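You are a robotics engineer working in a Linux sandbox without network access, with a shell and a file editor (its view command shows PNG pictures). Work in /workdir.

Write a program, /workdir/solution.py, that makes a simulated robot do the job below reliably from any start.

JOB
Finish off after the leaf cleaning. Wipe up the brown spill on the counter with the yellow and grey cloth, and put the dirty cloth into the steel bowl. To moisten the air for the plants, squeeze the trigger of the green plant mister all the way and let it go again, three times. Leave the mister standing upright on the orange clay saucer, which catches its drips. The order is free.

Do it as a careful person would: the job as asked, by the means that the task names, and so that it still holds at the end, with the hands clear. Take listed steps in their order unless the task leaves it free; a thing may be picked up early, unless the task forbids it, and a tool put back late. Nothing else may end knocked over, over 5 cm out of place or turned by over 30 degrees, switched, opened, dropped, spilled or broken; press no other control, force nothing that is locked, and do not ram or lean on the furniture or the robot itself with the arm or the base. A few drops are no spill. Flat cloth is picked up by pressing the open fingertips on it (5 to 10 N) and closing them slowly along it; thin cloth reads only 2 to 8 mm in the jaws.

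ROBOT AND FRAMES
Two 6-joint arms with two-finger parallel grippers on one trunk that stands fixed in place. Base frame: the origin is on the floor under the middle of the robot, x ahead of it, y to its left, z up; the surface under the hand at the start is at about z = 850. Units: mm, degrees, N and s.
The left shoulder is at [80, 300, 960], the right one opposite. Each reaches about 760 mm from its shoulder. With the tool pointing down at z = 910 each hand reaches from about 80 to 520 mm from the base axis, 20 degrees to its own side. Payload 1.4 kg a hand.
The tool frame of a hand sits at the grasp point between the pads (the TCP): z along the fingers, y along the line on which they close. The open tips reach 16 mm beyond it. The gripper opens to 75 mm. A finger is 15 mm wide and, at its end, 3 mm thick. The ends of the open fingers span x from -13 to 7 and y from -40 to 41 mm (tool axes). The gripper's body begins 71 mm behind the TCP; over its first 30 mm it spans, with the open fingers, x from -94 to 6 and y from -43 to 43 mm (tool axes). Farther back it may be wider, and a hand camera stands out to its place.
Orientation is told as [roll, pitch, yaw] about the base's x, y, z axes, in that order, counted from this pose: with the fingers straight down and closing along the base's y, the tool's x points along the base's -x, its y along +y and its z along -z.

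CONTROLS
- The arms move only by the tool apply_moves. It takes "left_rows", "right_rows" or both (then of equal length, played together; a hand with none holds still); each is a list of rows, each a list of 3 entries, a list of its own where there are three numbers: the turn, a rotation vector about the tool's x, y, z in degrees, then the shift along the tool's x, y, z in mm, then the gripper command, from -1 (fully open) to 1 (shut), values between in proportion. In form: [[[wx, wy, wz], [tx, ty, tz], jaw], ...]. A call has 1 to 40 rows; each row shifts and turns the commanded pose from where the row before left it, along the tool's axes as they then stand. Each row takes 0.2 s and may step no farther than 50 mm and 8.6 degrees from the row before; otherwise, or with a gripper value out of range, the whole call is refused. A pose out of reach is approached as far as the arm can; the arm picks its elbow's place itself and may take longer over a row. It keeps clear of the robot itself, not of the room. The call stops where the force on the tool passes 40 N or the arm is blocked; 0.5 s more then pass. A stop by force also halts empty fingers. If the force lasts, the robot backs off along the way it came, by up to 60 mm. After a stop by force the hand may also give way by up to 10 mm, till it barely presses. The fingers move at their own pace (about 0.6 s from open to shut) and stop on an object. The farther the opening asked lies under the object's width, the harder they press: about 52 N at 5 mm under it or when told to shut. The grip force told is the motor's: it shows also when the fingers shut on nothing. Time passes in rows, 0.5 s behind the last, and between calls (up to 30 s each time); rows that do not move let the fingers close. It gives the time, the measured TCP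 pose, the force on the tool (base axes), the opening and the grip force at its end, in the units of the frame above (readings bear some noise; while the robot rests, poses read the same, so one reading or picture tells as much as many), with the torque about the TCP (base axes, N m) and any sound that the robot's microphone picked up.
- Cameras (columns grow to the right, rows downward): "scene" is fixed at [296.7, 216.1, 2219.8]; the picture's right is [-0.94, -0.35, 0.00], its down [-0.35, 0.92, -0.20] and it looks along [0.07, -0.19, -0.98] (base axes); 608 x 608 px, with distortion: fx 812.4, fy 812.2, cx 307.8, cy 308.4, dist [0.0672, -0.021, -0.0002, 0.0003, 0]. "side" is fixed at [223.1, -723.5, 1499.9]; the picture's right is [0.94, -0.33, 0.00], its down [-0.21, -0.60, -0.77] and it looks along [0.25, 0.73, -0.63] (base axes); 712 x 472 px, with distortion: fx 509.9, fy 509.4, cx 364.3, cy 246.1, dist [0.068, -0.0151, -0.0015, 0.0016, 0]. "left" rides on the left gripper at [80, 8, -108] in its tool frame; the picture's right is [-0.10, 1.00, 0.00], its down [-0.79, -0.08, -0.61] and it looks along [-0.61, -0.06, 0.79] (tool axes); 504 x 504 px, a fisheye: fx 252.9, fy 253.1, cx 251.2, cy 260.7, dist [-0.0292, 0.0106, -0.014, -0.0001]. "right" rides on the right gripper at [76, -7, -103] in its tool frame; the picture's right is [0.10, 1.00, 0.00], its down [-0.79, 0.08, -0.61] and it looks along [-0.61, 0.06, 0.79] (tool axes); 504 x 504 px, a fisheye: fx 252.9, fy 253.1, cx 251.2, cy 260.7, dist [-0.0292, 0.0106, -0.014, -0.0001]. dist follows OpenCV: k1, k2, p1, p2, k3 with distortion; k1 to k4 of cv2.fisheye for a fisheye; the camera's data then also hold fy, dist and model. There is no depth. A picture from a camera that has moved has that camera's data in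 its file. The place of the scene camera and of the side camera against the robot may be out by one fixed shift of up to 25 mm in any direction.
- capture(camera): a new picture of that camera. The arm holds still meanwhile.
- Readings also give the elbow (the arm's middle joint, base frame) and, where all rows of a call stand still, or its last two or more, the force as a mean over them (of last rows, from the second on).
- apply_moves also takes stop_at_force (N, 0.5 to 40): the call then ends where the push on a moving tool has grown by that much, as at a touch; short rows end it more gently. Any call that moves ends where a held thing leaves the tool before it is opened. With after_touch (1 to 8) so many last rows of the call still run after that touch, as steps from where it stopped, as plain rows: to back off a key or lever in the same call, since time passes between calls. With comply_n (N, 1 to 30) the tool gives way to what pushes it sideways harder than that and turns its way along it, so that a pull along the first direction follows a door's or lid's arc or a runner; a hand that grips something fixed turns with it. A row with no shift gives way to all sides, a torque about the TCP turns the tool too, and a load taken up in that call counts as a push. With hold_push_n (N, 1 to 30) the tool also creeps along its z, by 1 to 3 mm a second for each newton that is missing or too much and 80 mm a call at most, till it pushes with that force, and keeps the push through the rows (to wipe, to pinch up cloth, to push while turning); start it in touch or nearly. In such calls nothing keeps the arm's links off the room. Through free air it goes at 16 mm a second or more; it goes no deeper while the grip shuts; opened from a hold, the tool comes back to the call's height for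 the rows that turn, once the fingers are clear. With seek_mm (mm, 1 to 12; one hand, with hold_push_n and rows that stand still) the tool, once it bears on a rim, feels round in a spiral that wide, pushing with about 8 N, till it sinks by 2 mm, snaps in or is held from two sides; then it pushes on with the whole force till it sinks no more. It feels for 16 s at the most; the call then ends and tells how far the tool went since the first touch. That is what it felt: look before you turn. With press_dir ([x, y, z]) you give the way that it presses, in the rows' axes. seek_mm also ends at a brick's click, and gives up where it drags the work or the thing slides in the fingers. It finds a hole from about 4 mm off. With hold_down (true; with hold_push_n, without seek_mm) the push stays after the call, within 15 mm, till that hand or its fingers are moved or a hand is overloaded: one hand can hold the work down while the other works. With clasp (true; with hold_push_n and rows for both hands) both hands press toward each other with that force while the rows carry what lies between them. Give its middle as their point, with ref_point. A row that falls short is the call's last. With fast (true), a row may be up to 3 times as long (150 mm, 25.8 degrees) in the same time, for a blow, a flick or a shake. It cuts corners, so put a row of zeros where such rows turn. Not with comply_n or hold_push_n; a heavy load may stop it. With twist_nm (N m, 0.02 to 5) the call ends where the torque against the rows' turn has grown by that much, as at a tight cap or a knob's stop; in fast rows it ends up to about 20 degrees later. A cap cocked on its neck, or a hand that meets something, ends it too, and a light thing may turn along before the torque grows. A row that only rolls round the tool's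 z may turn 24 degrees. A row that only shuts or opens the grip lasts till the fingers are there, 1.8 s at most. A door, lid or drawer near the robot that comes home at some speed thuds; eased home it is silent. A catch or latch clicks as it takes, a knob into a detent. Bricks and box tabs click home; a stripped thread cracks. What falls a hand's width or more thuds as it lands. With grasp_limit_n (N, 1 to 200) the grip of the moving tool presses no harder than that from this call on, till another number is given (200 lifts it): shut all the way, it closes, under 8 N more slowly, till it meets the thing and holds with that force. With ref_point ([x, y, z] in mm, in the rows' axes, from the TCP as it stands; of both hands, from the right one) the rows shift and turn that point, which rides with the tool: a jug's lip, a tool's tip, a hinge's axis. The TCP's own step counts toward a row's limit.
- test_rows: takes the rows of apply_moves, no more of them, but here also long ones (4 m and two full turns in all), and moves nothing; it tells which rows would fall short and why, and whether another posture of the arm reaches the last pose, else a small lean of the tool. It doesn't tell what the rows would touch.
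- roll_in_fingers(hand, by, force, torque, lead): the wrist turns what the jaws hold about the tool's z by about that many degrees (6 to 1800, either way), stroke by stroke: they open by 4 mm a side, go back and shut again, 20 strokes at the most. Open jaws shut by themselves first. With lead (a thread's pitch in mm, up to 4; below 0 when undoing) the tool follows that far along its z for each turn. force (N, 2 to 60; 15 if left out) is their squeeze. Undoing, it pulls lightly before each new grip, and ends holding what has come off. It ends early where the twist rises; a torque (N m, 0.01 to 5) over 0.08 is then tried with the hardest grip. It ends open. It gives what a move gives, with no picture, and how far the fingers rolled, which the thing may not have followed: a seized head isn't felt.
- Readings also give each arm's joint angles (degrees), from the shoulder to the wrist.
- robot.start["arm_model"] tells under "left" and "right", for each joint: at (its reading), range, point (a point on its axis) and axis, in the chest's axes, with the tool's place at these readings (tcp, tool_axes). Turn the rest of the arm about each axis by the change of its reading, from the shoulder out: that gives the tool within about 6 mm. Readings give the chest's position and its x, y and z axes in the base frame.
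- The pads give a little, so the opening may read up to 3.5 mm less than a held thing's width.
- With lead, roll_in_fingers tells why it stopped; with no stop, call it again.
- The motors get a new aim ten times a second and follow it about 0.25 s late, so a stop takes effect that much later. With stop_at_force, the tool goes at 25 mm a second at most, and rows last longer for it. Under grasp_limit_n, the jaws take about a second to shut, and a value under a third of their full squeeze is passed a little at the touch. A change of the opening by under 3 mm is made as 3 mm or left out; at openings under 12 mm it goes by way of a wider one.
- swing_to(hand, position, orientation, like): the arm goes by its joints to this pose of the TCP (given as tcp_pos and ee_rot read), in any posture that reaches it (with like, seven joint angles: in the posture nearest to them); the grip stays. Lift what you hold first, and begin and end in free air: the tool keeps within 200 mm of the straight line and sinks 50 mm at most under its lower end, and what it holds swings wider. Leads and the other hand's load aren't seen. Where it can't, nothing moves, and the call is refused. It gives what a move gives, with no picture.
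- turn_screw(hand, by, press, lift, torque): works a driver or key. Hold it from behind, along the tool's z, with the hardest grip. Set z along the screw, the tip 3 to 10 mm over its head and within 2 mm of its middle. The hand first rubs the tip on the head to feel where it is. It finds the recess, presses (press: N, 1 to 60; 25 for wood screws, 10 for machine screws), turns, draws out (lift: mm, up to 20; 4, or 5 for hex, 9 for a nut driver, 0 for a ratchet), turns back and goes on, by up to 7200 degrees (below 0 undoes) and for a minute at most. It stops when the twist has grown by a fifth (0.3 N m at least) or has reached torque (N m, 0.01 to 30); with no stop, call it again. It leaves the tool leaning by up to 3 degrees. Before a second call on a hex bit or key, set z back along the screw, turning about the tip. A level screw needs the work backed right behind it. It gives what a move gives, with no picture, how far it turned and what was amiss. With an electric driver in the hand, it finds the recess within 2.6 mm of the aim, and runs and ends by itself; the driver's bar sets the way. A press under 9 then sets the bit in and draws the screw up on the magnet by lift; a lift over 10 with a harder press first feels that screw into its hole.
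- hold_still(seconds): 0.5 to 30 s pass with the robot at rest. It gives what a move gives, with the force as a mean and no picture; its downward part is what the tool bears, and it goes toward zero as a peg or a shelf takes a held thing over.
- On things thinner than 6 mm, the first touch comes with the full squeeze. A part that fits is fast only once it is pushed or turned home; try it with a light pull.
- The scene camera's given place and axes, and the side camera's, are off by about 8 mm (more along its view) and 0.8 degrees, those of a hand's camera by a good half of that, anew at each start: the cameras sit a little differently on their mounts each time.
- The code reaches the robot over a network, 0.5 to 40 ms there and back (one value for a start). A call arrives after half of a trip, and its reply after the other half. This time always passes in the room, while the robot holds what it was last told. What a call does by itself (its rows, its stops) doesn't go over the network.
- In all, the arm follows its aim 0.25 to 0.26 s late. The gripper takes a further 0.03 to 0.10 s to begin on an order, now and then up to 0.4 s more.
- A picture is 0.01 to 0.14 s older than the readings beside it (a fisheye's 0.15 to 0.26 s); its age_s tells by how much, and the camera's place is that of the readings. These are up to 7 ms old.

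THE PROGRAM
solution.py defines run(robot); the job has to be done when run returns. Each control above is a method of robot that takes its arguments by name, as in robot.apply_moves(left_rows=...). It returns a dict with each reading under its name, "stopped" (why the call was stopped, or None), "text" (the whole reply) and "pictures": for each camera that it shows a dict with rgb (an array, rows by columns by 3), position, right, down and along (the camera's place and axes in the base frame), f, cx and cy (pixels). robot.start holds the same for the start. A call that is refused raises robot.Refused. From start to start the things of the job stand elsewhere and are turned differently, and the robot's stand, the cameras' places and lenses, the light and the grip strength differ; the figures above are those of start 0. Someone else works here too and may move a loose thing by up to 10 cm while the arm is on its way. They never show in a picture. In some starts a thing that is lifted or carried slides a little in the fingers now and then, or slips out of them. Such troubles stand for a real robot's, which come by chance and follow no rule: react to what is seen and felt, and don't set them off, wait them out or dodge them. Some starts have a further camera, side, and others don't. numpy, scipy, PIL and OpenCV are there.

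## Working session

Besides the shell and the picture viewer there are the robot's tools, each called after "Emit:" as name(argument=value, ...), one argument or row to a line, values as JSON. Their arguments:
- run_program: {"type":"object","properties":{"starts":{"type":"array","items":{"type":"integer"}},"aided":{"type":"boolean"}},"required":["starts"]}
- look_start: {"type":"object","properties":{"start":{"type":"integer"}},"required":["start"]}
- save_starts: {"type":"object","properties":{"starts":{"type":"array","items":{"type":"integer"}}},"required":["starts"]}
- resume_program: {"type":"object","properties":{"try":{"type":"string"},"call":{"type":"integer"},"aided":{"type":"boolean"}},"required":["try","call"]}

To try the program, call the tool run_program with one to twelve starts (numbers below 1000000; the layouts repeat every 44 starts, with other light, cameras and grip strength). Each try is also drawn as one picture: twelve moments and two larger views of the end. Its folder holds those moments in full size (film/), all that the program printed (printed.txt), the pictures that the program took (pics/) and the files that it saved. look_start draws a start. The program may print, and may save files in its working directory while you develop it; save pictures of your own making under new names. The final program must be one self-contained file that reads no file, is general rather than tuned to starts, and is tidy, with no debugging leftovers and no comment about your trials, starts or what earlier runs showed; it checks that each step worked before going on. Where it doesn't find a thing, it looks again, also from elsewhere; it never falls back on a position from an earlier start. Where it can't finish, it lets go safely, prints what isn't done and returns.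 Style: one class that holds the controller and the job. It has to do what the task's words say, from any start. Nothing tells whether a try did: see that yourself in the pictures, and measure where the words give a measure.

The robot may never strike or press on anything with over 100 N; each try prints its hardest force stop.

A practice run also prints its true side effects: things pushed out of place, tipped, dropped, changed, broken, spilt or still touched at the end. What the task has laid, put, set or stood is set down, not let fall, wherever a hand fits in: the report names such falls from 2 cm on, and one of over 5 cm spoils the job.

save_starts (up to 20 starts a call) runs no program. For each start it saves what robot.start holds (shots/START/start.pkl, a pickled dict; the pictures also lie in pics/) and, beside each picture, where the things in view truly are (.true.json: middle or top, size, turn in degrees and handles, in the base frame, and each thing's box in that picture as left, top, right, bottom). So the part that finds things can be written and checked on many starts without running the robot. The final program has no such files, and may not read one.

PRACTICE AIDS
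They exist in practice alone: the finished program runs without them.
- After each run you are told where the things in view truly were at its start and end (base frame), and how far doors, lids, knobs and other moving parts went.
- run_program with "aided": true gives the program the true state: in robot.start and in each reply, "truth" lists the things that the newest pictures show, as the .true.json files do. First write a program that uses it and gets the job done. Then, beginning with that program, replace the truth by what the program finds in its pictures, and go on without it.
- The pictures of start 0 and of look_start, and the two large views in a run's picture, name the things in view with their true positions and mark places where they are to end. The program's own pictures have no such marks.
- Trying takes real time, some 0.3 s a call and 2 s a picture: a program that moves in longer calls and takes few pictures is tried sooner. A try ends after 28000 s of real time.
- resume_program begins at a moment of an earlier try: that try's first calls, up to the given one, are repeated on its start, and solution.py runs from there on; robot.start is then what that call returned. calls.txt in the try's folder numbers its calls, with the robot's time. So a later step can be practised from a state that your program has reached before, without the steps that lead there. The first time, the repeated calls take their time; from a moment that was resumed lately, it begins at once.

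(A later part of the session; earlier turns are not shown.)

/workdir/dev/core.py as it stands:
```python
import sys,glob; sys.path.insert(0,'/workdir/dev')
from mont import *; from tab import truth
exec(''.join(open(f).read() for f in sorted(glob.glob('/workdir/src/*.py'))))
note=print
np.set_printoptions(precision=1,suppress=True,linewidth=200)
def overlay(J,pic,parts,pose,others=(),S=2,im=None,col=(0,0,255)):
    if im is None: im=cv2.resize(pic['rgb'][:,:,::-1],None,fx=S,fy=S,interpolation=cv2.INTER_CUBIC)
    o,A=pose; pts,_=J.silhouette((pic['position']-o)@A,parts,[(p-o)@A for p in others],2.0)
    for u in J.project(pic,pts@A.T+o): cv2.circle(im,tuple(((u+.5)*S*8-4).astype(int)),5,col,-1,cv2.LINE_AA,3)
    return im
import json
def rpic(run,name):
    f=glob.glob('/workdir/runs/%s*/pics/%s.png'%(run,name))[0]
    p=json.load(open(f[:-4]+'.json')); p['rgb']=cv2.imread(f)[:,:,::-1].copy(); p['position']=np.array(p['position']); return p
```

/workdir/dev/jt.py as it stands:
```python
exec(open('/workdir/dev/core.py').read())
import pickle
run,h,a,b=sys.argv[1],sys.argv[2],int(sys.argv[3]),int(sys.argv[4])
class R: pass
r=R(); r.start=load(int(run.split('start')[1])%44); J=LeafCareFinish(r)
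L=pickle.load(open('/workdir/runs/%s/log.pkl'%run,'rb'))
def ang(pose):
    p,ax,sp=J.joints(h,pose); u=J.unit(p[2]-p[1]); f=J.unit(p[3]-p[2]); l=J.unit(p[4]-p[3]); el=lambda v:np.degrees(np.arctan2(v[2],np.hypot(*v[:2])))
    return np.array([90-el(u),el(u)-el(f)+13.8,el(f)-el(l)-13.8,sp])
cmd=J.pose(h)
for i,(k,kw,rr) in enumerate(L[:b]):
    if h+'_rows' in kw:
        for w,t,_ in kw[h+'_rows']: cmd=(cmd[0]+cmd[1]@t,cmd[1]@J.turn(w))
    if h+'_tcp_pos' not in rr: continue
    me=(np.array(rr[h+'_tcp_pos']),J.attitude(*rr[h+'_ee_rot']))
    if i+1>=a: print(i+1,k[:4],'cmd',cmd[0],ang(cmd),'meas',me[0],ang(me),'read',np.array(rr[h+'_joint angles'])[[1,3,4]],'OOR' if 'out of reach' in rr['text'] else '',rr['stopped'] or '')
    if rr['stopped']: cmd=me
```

```bash
cd /workdir && cat src/70_cloth.py src/80_job.py src/90_run.py; cat dev/dbg.py dev/e.py dev/b.sh dev/ed.py
```

```text
    # ---------------------------------------------------------------- the cloth

    def cloth_middle(self):
        return np.r_[self.cloth.mean(0), COUNTER]

    def choose_pinch(self, hand, middle, tilts=(10, 20, 30, 35), near=None):
        """Merit, tilt and yaw of the best pinch there: closing along the cloth's length, and at a yaw near that one."""
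        short = np.linalg.eigh(np.cov(self.cloth.T))[1][:, 0]
        across = np.degrees(np.arctan2(short[1], short[0]))
        choices = []
        for tilt, yaw in itertools.product(tilts, self.bearing(hand, middle) + np.arange(-90, 91, 10)):
            way = [self.tool_pose(middle + height * UP, tilt, yaw) for height in (CLOTH_HOVER, CLOTH_TOUCH)]
            skew = abs((yaw - across + 90) % 180 - 90)
            cost = 0.1 * skew + 0.1 * tilt + (0 if near is None else 0.1 * abs(yaw - near))
            choices.append((self.ease(hand, way) - cost, tilt, yaw))
        return max(choices)

    def plan_pinch(self, hand, **wishes):
        """Merit, tilt, yaw and place of the best pinch, which is as near to the cloth's middle as the arm allows."""
        middle = self.cloth_middle()
        plans = [(*self.choose_pinch(hand, middle, **wishes), middle)]
        if plans[0][0] < 15:
            for reach, angle in itertools.product((25, 50), range(0, 360, 45)):
                place = middle + self.turn(angle * UP) @ [reach, 0, 0]
                if (np.linalg.norm(self.cloth - place[:2], axis=1) < 20).sum() * PLAN_STEP ** 2 > 1100:
                    merit, tilt, yaw = self.choose_pinch(hand, place, **wishes)
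                    plans.append((merit - 0.15 * reach, tilt, yaw, place))
        return max(plans, key=lambda plan: plan[0])

    def press(self, hand, force, pose):
        """Press down at a pose with this force, or with as much of it as the arm can without seeming blocked."""
        shifts = self.jacobian(hand, pose)[:3]
        give = np.linalg.norm(shifts @ (SOFTNESS * shifts[2]))
        self.bear(hand, -min(force, 0.85 * LONGEST_LAG / give), pose, step=7)

    def pinch_cloth(self, hand, **wishes):
        """Press the open fingertips on the cloth and shut them; returns the pose there, or None."""
        self.opening[hand] = FULL_OPENING
        for _ in range(5):
            merit, tilt, yaw, planned = self.plan_pinch(hand, **wishes)
            if merit < -5:
                return None
            if not self.follow(hand, self.clear_way(hand, self.tool_pose(planned + CLOTH_HOVER * UP, tilt, yaw))):
                continue
            if self.refresh(self.look(hand), 'cloth'):
                return None
            merit, tilt, yaw, place = self.plan_pinch(hand, tilts=(tilt,), near=yaw)
            position, axes = self.tool_pose(place + CLOTH_TOUCH * UP, tilt, yaw)
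            note('   cloth by hand', place - planned, len(self.cloth), merit, tilt, yaw)
            if (np.linalg.norm(place - planned) < 35
                    and self.ease(hand, [self.pose(hand), (position + 25 * UP, axes)]) > min(merit, 20) - 8):
                break
        else:
            return None
        self.settle(hand, (position + 25 * UP, axes), within=4, tries=2, step=20)
        self.press(hand, PINCH_FORCE / 2, (position, axes))
        position[2] = self.pose(hand)[0][2]
        for _ in range(3):
            self.press(hand, PINCH_FORCE, (position, axes))
            note('   pressed', self.pose(hand)[0] - position, position, self.load[hand], self.lag(hand))
            if self.set_opening(hand, 0, rows=12, rest=2):
                break
            self.opening[hand] = self.readings[hand + '_opening']
        note('   pinched', self.readings[hand + '_opening'], self.pose(hand)[0] - position)
        if self.holding_cloth(hand):
            return position, axes
        self.let_go_cloth(hand)
        return None

    def holding_cloth(self, hand):
        return self.readings[hand + '_opening'] > 1.2

    def let_go_cloth(self, hand, rise=CLOTH_HOVER):
        self.trim[hand][:] = 0
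        position, axes = self.pose(hand)
        self.bear(hand, 0.0, (position, axes))
        self.set_opening(hand, 50, rows=4, rest=1)
        self.move(hand, (np.r_[position[:2], max(position[2], COUNTER + rise)], axes), step=20)

    def plan_wipe(self, hand):
        """Tilt, yaw and the far ends of three strokes that take the cloth over the whole spill."""
        points = np.c_[PLAN[self.spill], np.full(self.spill.sum(), COUNTER + CLOTH_TOUCH)]
        middle = (points.min(0) + points.max(0)) / 2
        plans = []
        for tilt, yaw in itertools.product((25, 35), range(-120, -29, 10) if hand == LEFT else range(30, 121, 10)):
            ahead, aside = self.turn(yaw * UP).T[:2]
            far = ((points - middle) @ ahead).max()
            ends, lacking = [], 0
            for lane in (0, -25, 25):
                for short in range(0, 121, 10):
                    end = middle + lane * aside + (far - short) * ahead
                    if self.ease(hand, [self.tool_pose(end, tilt, yaw)]) >= 22:
                        break
                ends.append(end)
                lacking += short / 3
            start = middle - 130 * ahead
            merit = self.ease(hand, [self.tool_pose(start, tilt, yaw)]) - 0.5 * lacking - 0.5 * abs(abs(yaw) - 90)
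            plans.append((merit, tilt, yaw, start, ends))
        return max(plans, key=lambda plan: plan[0])

    def drag(self, hand, height, tilt, yaw, *places):
        """Slide the pinched cloth through these places; tells whether it is still held."""
        self.move(hand, *(self.tool_pose([*place[:2], height], tilt, yaw) for place in places), step=20)
        return self.holding_cloth(hand)

    def spill_left(self, pic):
        """How many square mm of the spill's place look brown, and how many are hidden."""
        brown = self.brownness(pic)
        place = ndimage.binary_dilation(self.spill, iterations=4)
        around = ndimage.binary_dilation(self.spill, iterations=16) & ~place & np.isfinite(brown)
        level = np.median(brown[around]) if around.any() else 0.0
        seen = ndimage.binary_erosion(np.isfinite(brown), iterations=2)
        return ((brown > level + 0.035) & seen & place).sum() * PLAN_STEP ** 2, (self.spill & ~seen).sum() * PLAN_STEP ** 2

    def hand_over_place(self, hand, tilt, yaw):
        """Where this hand can leave the cloth so that the other one reaches it."""
        def merit(place):
            reach = min(self.ease(hand, [self.tool_pose(place + CLOTH_TOUCH * UP, tilt, yaw)]),
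                        self.choose_pinch(self.other(hand), place, tilts=(20, 35))[0])
            return reach + 0.1 * min(np.linalg.norm(place - self.bowl), 280) - 0.03 * np.linalg.norm(place - middle)

        middle = (self.base[LEFT] + self.base[RIGHT]) / 2 * LEVEL + [390, 0, COUNTER]
        return max((middle + [x, y, 0] for x in (-20, 20) for y in range(-90, 121, 30)), key=merit)

    def wipe_strokes(self, hand, pinch):
        """Slide the pinched cloth over the spill, lane by lane; tells whether the spill is gone."""
        height, yaw = pinch[0][2], self.yaw_of(pinch[1])
        self.press(hand, WIPE_FORCE, pinch)
        for _ in range(3):
            for lane in range(3):
                self.refresh(self.look('scene'), 'bowl')
                _, tilt, yaw, start, ends = self.plan_wipe(hand)
                if not self.drag(hand, height, tilt, yaw, start, ends[lane], start):
                    return False
            if not self.drag(hand, height, tilt, yaw, start - self.turn(yaw * UP) @ [50, 0, 0]):
                return False
            if self.spill_gone():
                self.drag(hand, height, tilt, yaw, self.hand_over_place(hand, tilt, yaw))
                return True
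        return False

    def spill_gone(self):
        brown, hidden = self.spill_left(self.look('scene'))
        return brown < 40 and hidden < 0.25 * self.spill.sum() * PLAN_STEP ** 2

    def wipe(self):
        if self.spill is None:
            self.survey('spill')
        for _ in range(5):
            self.survey('cloth', 'bowl')
            _, tilt, yaw, _, _ = self.plan_wipe(LEFT)
            pinch = self.pinch_cloth(LEFT, tilts=(tilt,), near=yaw)
            wiped = pinch is not None and self.wipe_strokes(LEFT, pinch)
            if pinch is not None:
                self.let_go_cloth(LEFT)
            self.park(LEFT)
            if wiped:
                return
        raise Unfinished('the spill is not wiped up')

    def bowl_way(self, hand):
        """The best way down into the bowl: its merit and its poses."""
        ways = []
        bearing = self.bearing(hand, self.bowl)
        for tilt, shift, low in itertools.product((0, 8, 16, 24, 32), range(-20, 41, 10), (45, 55, 65, 80)):
            place = self.bowl + self.turn(bearing * UP) @ [shift, 0, 0]
            way = [self.tool_pose(self.bowl + CLOTH_CLEAR * UP, 70, bearing), self.tool_pose(place + 200 * UP, 42, bearing),
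                   self.tool_pose(place + 130 * UP, max(tilt, 15), bearing), self.tool_pose(place + low * UP, tilt, bearing)]
            ways.append((self.ease(hand, way[-1:], enough=32) - 0.3 * low - 0.05 * abs(shift), way))
        ways = sorted(ways, key=lambda way: -way[0])[:12]
        return max(((merit + self.ease(hand, way, enough=25), way) for merit, way in ways), key=lambda way: way[0])

    def cloth_in_bowl(self):
        """Whether the cloth shows through the bowl's mouth and nowhere else."""
        eye = np.array(self.robot.start['pictures']['scene']['position'])
        at_rim = self.cloth + (eye[:2] - self.cloth) * (BOWL_HEIGHT - 10) / (eye[2] - COUNTER - 10)
        return np.mean(np.linalg.norm(at_rim - self.bowl[:2], axis=1) < BOWL_RADIUS) > 0.98

    def carry_cloth(self, hand, pinch):
        """Lift the pinched cloth, lower it into the bowl and let it go there."""
        position, axes = pinch
        self.bear(hand, CLOTH_WEIGHT, (position + 40 * UP, axes))
        if not self.holding_cloth(hand):
            return self.let_go_cloth(hand)
        self.move(hand, self.tool_pose([*position[:2], COUNTER + CLOTH_CLEAR], 75, self.yaw_of(axes)), step=25)
        for _ in range(3):
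            self.refresh(self.look('scene'), 'bowl')
            way = self.bowl_way(hand)[1]
            if not self.holding_cloth(hand) or np.linalg.norm(way[0][0] - self.pose(hand)[0]) < 20:
                break
            self.move(hand, way[0], step=25)
        if not self.holding_cloth(hand):
            return self.set_opening(hand, FULL_OPENING)
        self.move(hand, *way[1:], step=20)
        self.let_go_cloth(hand, rise=0)
        self.move(hand, *way[2:0:-1], step=25)

    def pass_cloth(self):
        """Slide the cloth with the left hand to where the right one reaches it."""
        pinch = self.pinch_cloth(LEFT)
        if pinch is not None:
            tilt, yaw = self.tilt_of(pinch[1]), self.yaw_of(pinch[1])
            self.press(LEFT, WIPE_FORCE, pinch)
            self.drag(LEFT, pinch[0][2], tilt, yaw, self.hand_over_place(LEFT, tilt, yaw))
            self.let_go_cloth(LEFT)
        self.park(LEFT)

    def stow_cloth(self):
        for _ in range(6):
            self.survey('cloth', 'bowl')
            if self.cloth_in_bowl():
                return
            if self.plan_pinch(RIGHT)[0] < 3:
                self.pass_cloth()
                continue
            pinch = self.pinch_cloth(RIGHT)
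            if pinch is not None:
                self.carry_cloth(RIGHT, pinch)
            self.park(RIGHT)
        raise Unfinished('the cloth is not in the bowl')

    # ------------------------------------------------------------------ the job

    def free_hands(self):
        """Put down whatever is held, and take the hands away."""
        for hand in HANDS:
            if self.hold is not None and self.gripping(hand):
                self.stand_aside(hand)
                self.let_go_mister(hand)
            self.load[hand] = 0.0
            self.set_opening(hand, FULL_OPENING, rows=4)
            self.park(hand)

    def attempt(self, step):
        """Do one step, beginning anew where it fails; returns what kept it from being done, or None."""
        for _ in range(2):
            try:
                return step()
            except (Unfinished, self.robot.Refused) as trouble:
                reason = str(trouble)
            try:
                self.free_hands()
            except (Unfinished, self.robot.Refused):
                pass
        return reason

    def finish(self):
        for hand in HANDS:
            self.take_in(hand, self.robot.start)
        self.refresh(self.look('scene'), 'spill', 'cloth', 'mister', 'leaves')
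        steps = [('misting', self.mist), ('mister on the saucer', self.place_mister),
                 ('wiping', self.wipe), ('cloth in the bowl', self.stow_cloth)]
        # The mister's steps come up again at the end, in case they failed or no longer hold.
        troubles = {name: self.attempt(step) for name, step in steps + steps[:2]}
        for name, trouble in troubles.items():
            if trouble:
                print(f'Not done: {name} ({trouble})')


def run(robot):
    LeafCareFinish(robot).finish()

import pickle
np.set_printoptions(precision=1,suppress=True,linewidth=200)
LOG=[]
def note(*a): LOG.append(' '.join(str(x) for x in a))
class Spy:
    def __init__(s,robot):
        s.r=robot; s.start=robot.start; s.Refused=robot.Refused; s.T={}; s.n=0; s.k=0; s.tr(robot.start); s.log=[]
    def tr(s,r):
        for t in r.get('truth',[]): s.T[t['name']]=t
    def __getattr__(s,k):
        f=getattr(s.r,k)
        def g(**kw):
            r=f(**kw); s.n+=1; s.tr(r); s.log.append((k,kw,r))
            extra=[l[:100] for l in r.get('text','').split('\n') if l.startswith(('heard','stopped')) or 'out of reach' in l]
            if extra or r.get('stopped'): note('   #%d'%s.n,r.get('stopped'),extra)
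            return r
        return g
    def mis(s):
        m=s.T['plant mister']; return 'true %s yaw %s tilt %s trig %s'%(m['centre'],m['yaw'],m['tilt'],s.T['trigger of the mister']['now'])
    def save(s):
        pickle.dump([(k,kw,{a:b for a,b in r.items() if a!='pictures'}|{'pictures':{c:{a:b for a,b in p.items() if a!='rgb'} for c,p in r.get('pictures',{}).items()}}) for k,kw,r in s.log],open('log.pkl','wb')); open('notes.txt','w').write('\n'.join(LOG)+'\n')
def draw(J,name):
    pic,share,strength,(o,A),hidden=J.dbg; G,Lb,W=J.mister_parts(); S=2
    im=cv2.resize(pic['rgb'][:,:,::-1],None,fx=S,fy=S,interpolation=cv2.INTER_CUBIC)
    for parts,oth,O,B,col in ((G+Lb+W,[(p-o)@A for p in hidden],o,A,(0,0,255)),(hidden[:4],[],np.zeros(3),np.eye(3),(255,255,0))):
        pts,_=J.silhouette((pic['position']-O)@B,parts,oth,2.5)
        for u in J.project(pic,pts@B.T+O): cv2.circle(im,tuple(((u+.5)*S*8-4).astype(int)),6,col,-1,cv2.LINE_AA,3)
    cv2.imwrite('fit_%s.png'%name,im[:800,250:750])
def trace(J,S,names):
    def fmt(v):
        if isinstance(v,tuple) and len(v)==2 and getattr(v[1],'shape',0)==(3,3): return '%s/%s'%(v[0],J.turn_vector(v[1]))
        if isinstance(v,(tuple,list)): return '('+' '.join(fmt(x) for x in v[:4])+')'
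        if isinstance(v,(float,np.floating)): return '%.1f'%v
        if isinstance(v,dict): return '.'
        if isinstance(v,np.ndarray) and v.size>9: return 'arr'
        return str(v)
    for n in names:
        def wrap(n,f):
            def g(*a,**k):
                r=f(*a,**k)
                if n=='sight_mister':
                    S.k+=1; draw(J,'%02d'%S.k); P,R=J.pose(a[0]); o,A=J.dbg[3]
                    note('#%d'%S.n,'fit',S.k,a[0][0],'%.2f'%J.dbg[1],'foot',o,'rot',J.turn_vector(A@J.turn(-90*UP)),'edge',A.T@(P+R@EDGE_POINT-o),'op',J.readings[a[0]+'_opening'],S.mis() if S.T else '')
                else: note('#%d'%S.n,n,*[fmt(x) for x in a if isinstance(x,str)],'->',fmt(r))
                return r
            return g
        setattr(J,n,wrap(n,getattr(J,n)))

def run(robot):
    import time
    S=Spy(robot); J=LeafCareFinish(S); t=time.process_time()
    trace(J,S,'sight_mister approach_mister enclose_mister squeeze lift_mister carry_way let_go_mister on_saucer staging_place pinch_cloth plan_wipe spill_left bowl_way hand_over_place cloth_in_bowl attempt'.split())
    try: J.finish()
    finally:
        S.save()
        print('calls',S.n,'t',J.readings['time_s'],'cpu %.0f'%(time.process_time()-t),'clicks',sum('click' in r.get('text','') for _,_,r in S.log),'stops',[(i+1,r['stopped'][:30]) for i,(_,_,r) in enumerate(S.log) if r.get('stopped')][:4],'reach',[i+1 for i,(_,_,r) in enumerate(S.log) if 'out of reach' in r.get('text','')][:6],'heard',[(i+1,l[7:30]) for i,(_,_,r) in enumerate(S.log) for l in r.get('text','').split('\n') if l.startswith('heard') and 'click' not in l])
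#!/bin/sh
cd /workdir; cat src/[0-8]*.py dev/dbg.py ${1:-dev/e.py} > solution.py; python -m py_compile solution.py
def sub(f,a,b):
    f='/workdir/src/'+f; s=open(f).read(); assert s.count(a)==1,(f,a,s.count(a)); open(f,'w').write(s.replace(a,b))
```

```bash
cd /workdir && ls runs | tail -30; cat dev/osc.py; cat dev/lg.py; cat dev/sm.py; cat dev/plan.py; cat dev/pp.py; cat dev/tab.py
```

```text
019_start36
019_start37
019_start41
019_start9
020_start9
021_start9
022_start46
022_start47
022_start48
022_start49
022_start50
022_start51
022_start52
022_start54
023_start55
023_start56
023_start57
023_start58
023_start59
023_start60
023_start61
023_start63
024_start152
024_start165
024_start166
024_start167
024_start168
024_start170
024_start173
024_start174
exec(open('/workdir/dev/core.py').read())
import pickle,os
class R: pass
out=[]
for f in sorted(glob.glob('/workdir/runs/0*/log.pkl')):
    run=f.split('/')[3]
    if int(run[:3])<int(sys.argv[1]) or run[:3] in('020','021'): continue
    r=R(); r.start=load(int(run.split('start')[1])%44); J=LeafCareFinish(r); L=pickle.load(open(f,'rb'))
    for h in HANDS:
        def ang(pose):
            p,ax,sp=J.joints(h,pose); u=J.unit(p[2]-p[1]); f=J.unit(p[3]-p[2]); el=lambda v:np.degrees(np.arctan2(v[2],np.hypot(*v[:2])))
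            return el(u)-el(f)+13.8
        cmd=None
        for i,(k,kw,rr) in enumerate(L):
            if h+'_rows' not in kw: continue
            me=(np.array(rr[h+'_tcp_pos']),J.attitude(*rr[h+'_ee_rot']))
            if cmd is None: cmd=J.pose(h)
            A=[ang(cmd)]
            for w,t,_ in kw[h+'_rows']: cmd=(cmd[0]+cmd[1]@t,cmd[1]@J.turn(w)); A.append(ang(cmd))
            if rr['stopped']: cmd=me; continue
            if 25<rr[h+'_opening']<32 and len(A)>2:
                nx=next((x for x in L[i+1:i+3] if x[0]!='capture'),None)
                if nx and nx[0]=='hold_still': out.append((A[-1],run,i+1,np.diff(A)[-3:],cmd[0][2]-me[0][2],nx[2][h+'_tcp_pos'][2]-me[0][2]))
for o in sorted(out,key=lambda o:o[0]):
    if abs(o[5])>5 or o[0]<32: print('%.1f'%o[0],o[1][2:],o[2],o[3],'lag %.0f then %.0f'%o[4:])
print(len(out))
import pickle,sys,glob,numpy as np
np.set_printoptions(precision=1,suppress=True,linewidth=200)
# lg.py RUN first last : calls with pose ; lg.py RUN thing : when the thing moved
L=pickle.load(open(glob.glob('/workdir/runs/'+sys.argv[1]+'*/log.pkl')[0],'rb'))
if sys.argv[2].isdigit():
    for i in range(int(sys.argv[2]),int(sys.argv[3])+1):
        k,kw,r=L[i-1]
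        h=[x for x in ('left','right') if x+'_rows' in kw]
        if not h:
            T={t['name']:t for t in r.get('truth',[])}; m=T.get('plant mister')
            print(i,k,kw,(m['centre'],m['tilt']) if m else ''); continue
        h=h[0]; rows=kw[h+'_rows']
        print(i,h[0],len(rows),'sum',np.sum([x[1] for x in rows],0),'pos',r[h+'_tcp_pos'],r[h+'_ee_rot'],'F',r[h+'_wrist_force'],'op',r[h+'_opening'],'elb',r[h+'_elbow'])
        for l in r['text'].split('\n'):
            if 'out of reach' in l or 'stopped' in l: print('    ',l[:420])
else:
    last=None
    for i,(k,kw,r) in enumerate(L):
        for t in r.get('truth',[]):
            if sys.argv[2] in t['name'] and 'trigger' not in t['name'] and 'head' not in t['name']:
                c=np.array(t['centre'])
                if last is None or np.linalg.norm(c-last)>(float(sys.argv[3]) if len(sys.argv)>3 else 2.5): print(i+1,r.get('time_s'),c,t.get('tilt')); last=c
import pickle,sys,glob,re,os,numpy as np
# sm.py RUN : events of each start (things nudged, mister tilts, stops)
for d in sorted(glob.glob('/workdir/runs/%s*'%sys.argv[1])):
    if not os.path.exists(d+'/log.pkl'): print(d,'no log'); continue
    L=pickle.load(open(d+'/log.pkl','rb')); N=open(d+'/notes.txt').read().split('\n')
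    marks=[(int(l.split()[0][1:]),l.split()[1]) for l in N if re.match(r'#\d+ (?!fit)',l)]
    nxt=lambda i:next((n for k,n in marks if k>=i),'')
    print(os.path.basename(d),'calls',len(L),'approaches',sum(n=='approach_mister' for _,n in marks),'lifts',sum(n=='lift_mister' for _,n in marks),'pinches',sum(n=='pinch_cloth' for _,n in marks))
    last={}
    for i,(k,kw,r) in enumerate(L,1):
        if r.get('stopped'): print('   #%d'%i,nxt(i),r['stopped'][:150])
        for l in r.get('text','').split('\n'):
            if (l.startswith('heard') and 'click' not in l) or 'out of reach' in l: print('   #%d'%i,nxt(i),l[:120])
        for t in r.get('truth',[]):
            n=t['name']
            if n in('steel mixing bowl','plant saucer'):
                c=np.r_[t['centre'],t['yaw']]
                if n in last and (np.linalg.norm((c-last[n])[:3])>2.5 or abs((c[3]-last[n][3]+180)%360-180)>2.5): print('   #%d'%i,nxt(i),n[-6:],last[n],'->',c,t['tilt'])
                last[n]=c
            if n=='plant mister' and t['tilt']>15 and last.get(n)!=t['tilt']: print('   #%d'%i,nxt(i),'mister tilt',t['tilt'],t['centre']); last[n]=t['tilt']
exec(open('/workdir/dev/core.py').read())
import time
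class R: pass
note=lambda *a:None
for i in (map(int,sys.argv[1:]) if sys.argv[1:] else range(44)):
    s=load(i); r=R(); r.start=s; J=LeafCareFinish(r); T=truth(i); t=time.time()
    c=lambda n:np.r_[T[n]['centre'][:2],850.]
    p=s['pictures']['scene']; J.refresh(p,'cloth','spill')
    J.bowl,J.saucer,J.mister=c('steel mixing bowl'),c('plant saucer'),(c('plant mister'),J.turn(90*UP))
    tr=J.choose_grip(LEFT,J.mister,TRIGGER_GRIP)[0]
    h,yaw,pl,st=J.plan_placing(0); out=''
    if st:
        J.mister=(st[0],J.held_at(J.planned_hold(yaw,pl),st[0],st[1][0])[1]@J.planned_hold(yaw,pl)[1]); out='stage %s %s'%(st[0][:2],st[1][0]); h,yaw,pl,st=J.plan_placing(4)
    hold=J.planned_hold(yaw,pl); spot=J.saucer+8*UP; P=J.grip_on(J.mister,yaw,pl); J.pose=lambda hand:(P[0]+45*UP,P[1])
    sts=J.stances(h,hold,spot); m,stance,way=J.carry_way(h,hold,spot,sts)
    print(i,'trig %.0f'%tr,h,yaw,pl[2],'take %.0f'%J.choose_grip(h,J.mister,pl)[0],'leave %.0f'%sts[0][0],'carry %.0f'%m,np.array(stance).round(),'h',[round((w[0]+w[1]@hold[0])[2]-850) for w in way],'bowl %.0f'%J.bowl_way(RIGHT)[0],out,st or '','%.0fs'%(time.time()-t))
exec(open('/workdir/dev/core.py').read())
class R: pass
note=lambda *a:None
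for i in (map(int,sys.argv[1:]) if sys.argv[1:] else range(44)):
    s=load(i); r=R(); r.start=s; J=LeafCareFinish(r); T=truth(i)
    p=J.take_in('scene',s); J.refresh(p,'cloth','spill','bowl','saucer','mister','leaves')
    out=[]
    tr=J.choose_grip(LEFT,J.mister,TRIGGER_GRIP)[0]; pk=J.ease(LEFT,[J.parking(LEFT)])
    J.mister=(J.saucer,J.mister[1])
    for lv in (J.leaves,None):
        J.leaves=lv; w=J.plan_wipe(LEFT); m,t,y,pl=J.plan_pinch(LEFT,tilts=(w[1],),near=w[2]); out.append('wipe %.0f %d %d pinch %.0f %d %.0f %s'%(w[0],w[1],w[2],m,t,y,(pl-J.cloth_middle())[:2].round()))
    print(i,'trig %.0f park %.0f'%(tr,pk),' | '.join(out))
import json,glob,pickle,numpy as np
def truth(i):
    T={}
    for f in sorted(glob.glob(f'/workdir/shots/{i}/pics/*.true.json')):
        for t in json.load(open(f))['things']: T.setdefault(t['name'],t)
    return T
if __name__=='__main__':
  for i in range(44):
    try: s=pickle.load(open(f'/workdir/shots/{i}/start.pkl','rb'))
    except: continue
    T=truth(i)
    f=lambda v:' '.join('%4d'%x for x in v)
    m=T['plant mister']
    print('%2d'%i,'cl',f(T['microfibre cloth']['centre'][:2]),'bowl',f(T['steel mixing bowl']['centre'][:2]),'mis',f(m['centre']),m['yaw'],'sau',f(T['plant saucer']['centre'][:2]),'L',f(s['left_tcp_pos']),'R',f(s['right_tcp_pos']),'side' in s['pictures'], f(s['pictures']['scene']['position']),int(s['pictures']['scene']['f']),s['pictures']['left']['rgb'].shape[0],int(s['pictures']['left']['f']))
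```

```bash
cd /workdir && cut -c1-220 runs/024_start173/notes.txt | sed -n 1,200p | grep -v "shifts" | sed -n 20,80p
```

```text
   squeezed 51.6 52.9
#39 squeeze left -> True
#41 fit 9 l 0.98 foot [738.5  63.5 851.8] rot [ 2.   0.5 -1.2] edge [ 20.5  -0.1 173.3] op 74.6 true [711.0, 46.0, 932.0] yaw -89.0 tilt 2 trig -0.0
#42 attempt -> None
#43 on_saucer -> False
   plan left [  30.   22. -545.]
   plan left [  30.   22. -553.]
   plan right [22. 30. -6.]
   plan right [ 15.  30. -10.]
#44 staging_place left right -> ([710.  60. 850.] (0 0 0))
#50 fit 10 l 0.96 foot [737.3  63.6 845.8] rot [ 1.2 -0.5 -0.1] edge [  4.4 116.7 173.5] op 74.6 true [711.0, 48.0, 931.0] yaw -89.0 tilt 0 trig -0.0
#54 fit 11 l 0.99 foot [742.   69.2 852.3] rot [ 1.1 -0.4 -0.1] edge [ -2.9  64.2 164.9] op 45.7 true [711.0, 48.0, 931.0] yaw -89.0 tilt 0 trig -0.0
#57 fit 12 l 0.99 foot [738.9  66.4 850.6] rot [ 1.   0.1 -0.1] edge [  0.   31.8 167.2] op 45.7 true [711.0, 48.0, 931.0] yaw -89.0 tilt 0 trig -0.0
#58 approach_mister left -> True
#64 fit 13 l 1.00 foot [739.1  66.6 851.4] rot [ 0.9  0.1 -0. ] edge [  0.5  -0.3 165.1] op 45.7 true [711.0, 48.0, 931.0] yaw -89.0 tilt 0 trig -0.0
#64 enclose_mister left -> True
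#67 fit 14 l 1.00 foot [738.5  66.3 850.5] rot [ 0.7  0.6 -0. ] edge [ -0.3   0.6 164.8] op 28.3 true [711.0, 49.0, 931.0] yaw -89.0 tilt 0 trig -0.0
#69 lift_mister left -> True
#71 fit 15 l 1.00 foot [737.5  67.4 896. ] rot [ 0.9  0.8 -0.2] edge [ -0.3   0.4 165. ] op 28.3 true [710.0, 49.0, 974.0] yaw -89.0 tilt 1 trig -0.0
   head 0.89 [0. 0. 0.]
   stances [(30, array([0, 0, 0]))]
#72 carry_way left -> (74.3 (0 0 0) ([ 726.5   62.  1041.4]/[ 1.  90.4  0.6] [ 723.6   61.4 1041.4]/[ 1.3 90.4  0.2] [ 721.8   61.1 1041.4]/[ 1.4 90.4  0.1] [ 710.6   60.  1041.4]/[ 0.8 90.4  0.8]))
#76 fit 16 l 1.00 foot [710.1  61.7 895.2] rot [ 0.9  0.8 -0.2] edge [ -0.3   0.5 164.8] op 28.3 true [684.0, 46.0, 974.0] yaw -89.0 tilt 1 trig -0.0
   head 0.87 [0.9 1.5 0. ]
   stances [(30, array([0, 0, 0]))]
   too high by [-1.1  0.8 -0. ]
#85 fit 17 l 1.00 foot [707.   63.5 850. ] rot [1.  0.3 0.1] edge [  0.1  -0.6 165.2] op 46.4 true [679.0, 46.0, 931.0] yaw -89.0 tilt 0 trig -0.0
#86 let_go_mister left -> None
#88 on_saucer -> False
   plan left [  30.   30. -538.]
   plan left [  30.   30. -546.]
   plan right [30. 30. -6.]
   plan right [ 30.  30. -11.]
#99 fit 18 r 0.95 foot [713.1  52.9 831.1] rot [-2.7  1.5  1. ] edge [  6.6 131.5 185.1] op 75.0 true [679.0, 46.0, 931.0] yaw -89.0 tilt 0 trig -0.0
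#102 fit 19 r 1.00 foot [702.8  52.4 852. ] rot [-2.3  2.  -0.1] edge [ -1.5  63.3 164.6] op 46.0 true [679.0, 46.0, 931.0] yaw -89.0 tilt 0 trig -0.0
#105 fit 20 r 1.00 foot [699.1  54.2 853.5] rot [-2.2  3.2  1.6] edge [  0.8  35.8 163.2] op 46.0 true [679.0, 46.0, 931.0] yaw -89.0 tilt 0 trig -0.0
#106 approach_mister right -> True
#111 fit 21 r 1.00 foot [697.9  54.  852.9] rot [-1.9  3.   1.9] edge [  0.5   0.6 163.4] op 46.0 true [679.0, 45.0, 931.0] yaw -87.0 tilt 0 trig -0.0
#115 fit 22 r 1.00 foot [697.6  54.6 850.6] rot [-1.9  3.2  2.2] edge [  0.3   0.2 162.3] op 46.0 true [679.0, 45.0, 931.0] yaw -87.0 tilt 0 trig -0.0
#119 fit 23 r 1.00 foot [697.3  54.2 850.4] rot [-1.9  3.3  1.8] edge [  0.3   0.2 166.2] op 46.0 true [679.0, 45.0, 931.0] yaw -87.0 tilt 0 trig -0.0
#119 enclose_mister right -> True
#122 fit 24 r 1.00 foot [696.8  54.6 850.7] rot [-1.9  3.4  3.3] edge [ -0.1   0.1 167.5] op 28.3 true [679.0, 45.0, 931.0] yaw -86.0 tilt 0 trig -0.0
#124 lift_mister right -> True
#126 fit 25 r 1.00 foot [698.3  56.9 896.7] rot [-1.4  3.1  3.8] edge [ -0.1   0.2 167.5] op 28.3 true [679.0, 45.0, 976.0] yaw -86.0 tilt 0 trig -0.0
   head 0.88 [ 1.6 -0.9  0. ]
   stances [(-10, array([28., 13., 12.])), (-22, array([18., 10.,  9.]))]
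#127 carry_way right -> (4.6 (28.4 13 12) ([ 720.    36.5 1044. ]/[-7.1 93.   4.8] [ 779.6  -27.4 1047.3]/[-7.  83.6  5.9] [ 818.3 -130.8 1047.5]/[-3.3 79.2  1.6] [ 817.6 -185.3 1047.5]/[-20.1  79.9  23.5]))
#135 fit 26 r 1.00 foot [ 829.6 -178.   866.1] rot [ 2.3 -5.2 29.2] edge [ -0.2  -0.1 167.5] op 28.3 true [788.0, -198.0, 946.0] yaw -60.0 tilt 9 trig -0.0
   head 0.83 [-9.4 -3.1  0. ]
   stances [(-17, array([29., 17., 14.])), (-29, array([19., 13., 12.]))]
#136 carry_way right -> (-19.2 (28.5 17 14) ([ 712.5 -157.8 1043.9]/[-2.6 93.2  0. ] [ 766.9 -188.  1076.2]/[-2.  93.2 -0.6] [ 793.1 -196.9 1079.3]/[-3.9 93.2  1.4] [ 808.9 -188.7 1047.5]/[-19.7  78.   23.9]))
   #137 stopped in row 5 (right hand): the arm was blocked; the commanded pose is now the measured one ['stopped in row 5 (right hand): the arm was blocked; the commanded pose is now the measured one']
#140 fit 27 r 1.00 foot [ 739.9 -166.2  927.6] rot [-0.4 -4.4  7.6] edge [ -0.2   0.3 167.3] op 28.3 true [720.0, -179.0, 1011.0] yaw -83.0 tilt 8 trig -0.0
   head 0.74 [15.1 -5.   0. ]
   stances [(16, array([19., 10.,  9.])), (13, array([29., 13., 12.]))]
#141 carry_way right -> (26.7 (18.9 10 9) ([ 788.3 -180.5 1043.7]/[-8.5 94.9  6. ] [ 788.2 -180.5 1043.7]/[-8.6 94.9  6. ] [ 788.8 -180.7 1043.7]/[-7.4 94.9  4.8] [ 821.5 -180.8 1046.9]/[-14.6  85.5  14.7]))
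#147 fit 28 r 1.00 foot [ 835.4 -179.7  878.8] rot [-0.1 -3.5 20.9] edge [ -0.2   0.4 167.3] op 28.3 true [795.0, -187.0, 962.0] yaw -70.0 tilt 8 trig -0.0
   head 0.76 [-8.2  2.7  0. ]
   stances [(10, array([ 9., 10.,  9.])), (7, array([29., 17., 14.]))]
#148 carry_way right -> (17.1 (28.7 17 14) ([ 773.7 -177.8 1043.7]/[-10.1  94.7   7.5] [ 775.2 -182.  1043.7]/[-8.9 94.7  6.3] [ 789.  -185.9 1044.6]/[-11.   92.9   8.7] [ 804.1 -190.7 1047.1]/[-20.3  79.5  23.7]))
#154 fit 29 r 1.00 foot [ 829.6 -177.9  900.5] rot [ 2.3 -9.9 30.3] edge [ -0.2   0.4 167.2] op 28.3 true [791.0, -193.0, 981.0] yaw -60.0 tilt 14 trig -0.0
```

```bash
cd /workdir && OMP_NUM_THREADS=1 python dev/osc.py 19 | head -60; python dev/lg.py 024_start173 127 137; python dev/jt.py 024_start173 right 127 137
```

```text
22.2 4_start165 77 [-3.6 -2.7 -5. ] lag 39 then 1
24.6 4_start173 132 [-1.6 -3.7 -8.1] lag 50 then -17
27.0 9_start37 94 [-1.9 -3.7 -6.9] lag 24 then -1
27.4 9_start36 123 [0.6 0.5] lag 29 then -0
28.7 4_start167 127 [  5.   -7.7 -11.6] lag 35 then -5
29.0 4_start168 71 [-3.1 -4.  -5.6] lag 36 then 1
29.0 9_start36 134 [-1.9 -2.4] lag 36 then -0
30.0 9_start27 86 [0.3 0.2] lag 56 then 0
30.1 4_start168 79 [-2.1 -4.  -7.3] lag 30 then -5
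30.4 4_start170 84 [-4.3 -5.5 -8. ] lag 38 then 0
30.7 9_start41 129 [ 1.  -2.3 -7.1] lag 44 then -26
30.9 9_start27 90 [ 7.8 -4.8 -9.2] lag 44 then -0
31.1 4_start167 122 [-1.3 -3.2 -6.4] lag 43 then 12
32.0 9_start41 142 [-1.1  4.1  0.5] lag 33 then -5
32.7 9_start41 149 [-0.9 -2.3 -4.6] lag 36 then -6
34.5 4_start173 144 [-3.3 -4.7 -7.1] lag 69 then -8
40.6 4_start173 151 [-1.2 -3.1 -5.5] lag 59 then 11
116
127 capture {'camera': 'scene'} ([679.0, 45.0, 976.0], 0)
128 r 6 sum [-10.7 -81.5  49.5] pos [759.3, -32.6, 1061.8] [-179.3, -83.5, -172.9] F [7.6, 3.8, -0.5] op 28.3 elb [295.0, -192.1, 1073.1]
129 capture {'camera': 'scene'} ([747.0, -34.0, 1008.0], 10)
130 r 5 sum [ 17.8 -84.2  22.9] pos [797.0, -111.0, 1046.1] [-174.4, -80.0, 179.3] F [-0.4, 0.3, 0.2] op 28.3 elb [316.1, -220.8, 1052.2]
131 capture {'camera': 'scene'} ([786.0, -113.0, 995.0], 14)
132 r 8 sum [ 15.6 -87.7  -7.2] pos [810.9, -200.5, 1018.1] [175.2, -82.9, -147.0] F [11.2, 1.4, -2.0] op 28.3 elb [335.1, -291.1, 1026.9]
133 capture {'camera': 'scene'} ([799.0, -197.0, 991.0], 13)
134 hold_still {'seconds': 0.5} ([788.0, -198.0, 946.0], 9)
135 capture {'camera': 'right'} ([788.0, -198.0, 946.0], 9)
136 capture {'camera': 'scene'} ([788.0, -198.0, 946.0], 9)
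137 r 5 sum [-17.5  52.  -60.3] pos [728.4, -177.9, 1064.6] [-177.9, -85.6, -176.3] F [-12.5, -2.6, -1.3] op 28.3 elb [250.1, -260.1, 1158.1]
     stopped in row 5 (right hand): the arm was blocked; the commanded pose is now the measured one
128 appl cmd [ 760.   -36.5 1093.9] [ 64.   38.2 -25.4  11.6] meas [ 759.3  -32.6 1061.8] [ 64.6  38.2 -19.6  11.6] read [ 64.7  37.9 -19.4]  
130 appl cmd [ 796.2 -116.7 1082.1] [ 69.1  34.7 -30.9   8.5] meas [ 797.  -111.  1046.1] [ 69.6  35.2 -25.    9. ] read [ 69.6  35.1 -24.9]  
132 appl cmd [ 809.  -205.8 1067.8] [ 74.3  24.6 -23.8  -4.2] meas [ 810.9 -200.5 1018.1] [ 75.4  27.4 -20.6  -0.2] read [ 75.3  27.5 -20.7]  
134 hold cmd [ 809.  -205.8 1067.8] [ 74.3  24.6 -23.8  -4.2] meas [ 811.6 -200.9 1000.9] [ 76.3  28.  -20.6   0.9] read [ 76.5  27.6 -20.4]  
137 appl cmd [ 733.3 -176.1 1073.4] [ 42.1  75.5 -32.9  73.1] meas [ 728.4 -177.9 1064.6] [ 41.3  78.2 -33.9  79.4] read [ 41.3  78.1 -33.9]  stopped in row 5 (right hand): the arm was blocked; the commanded pose is now the measured one
```

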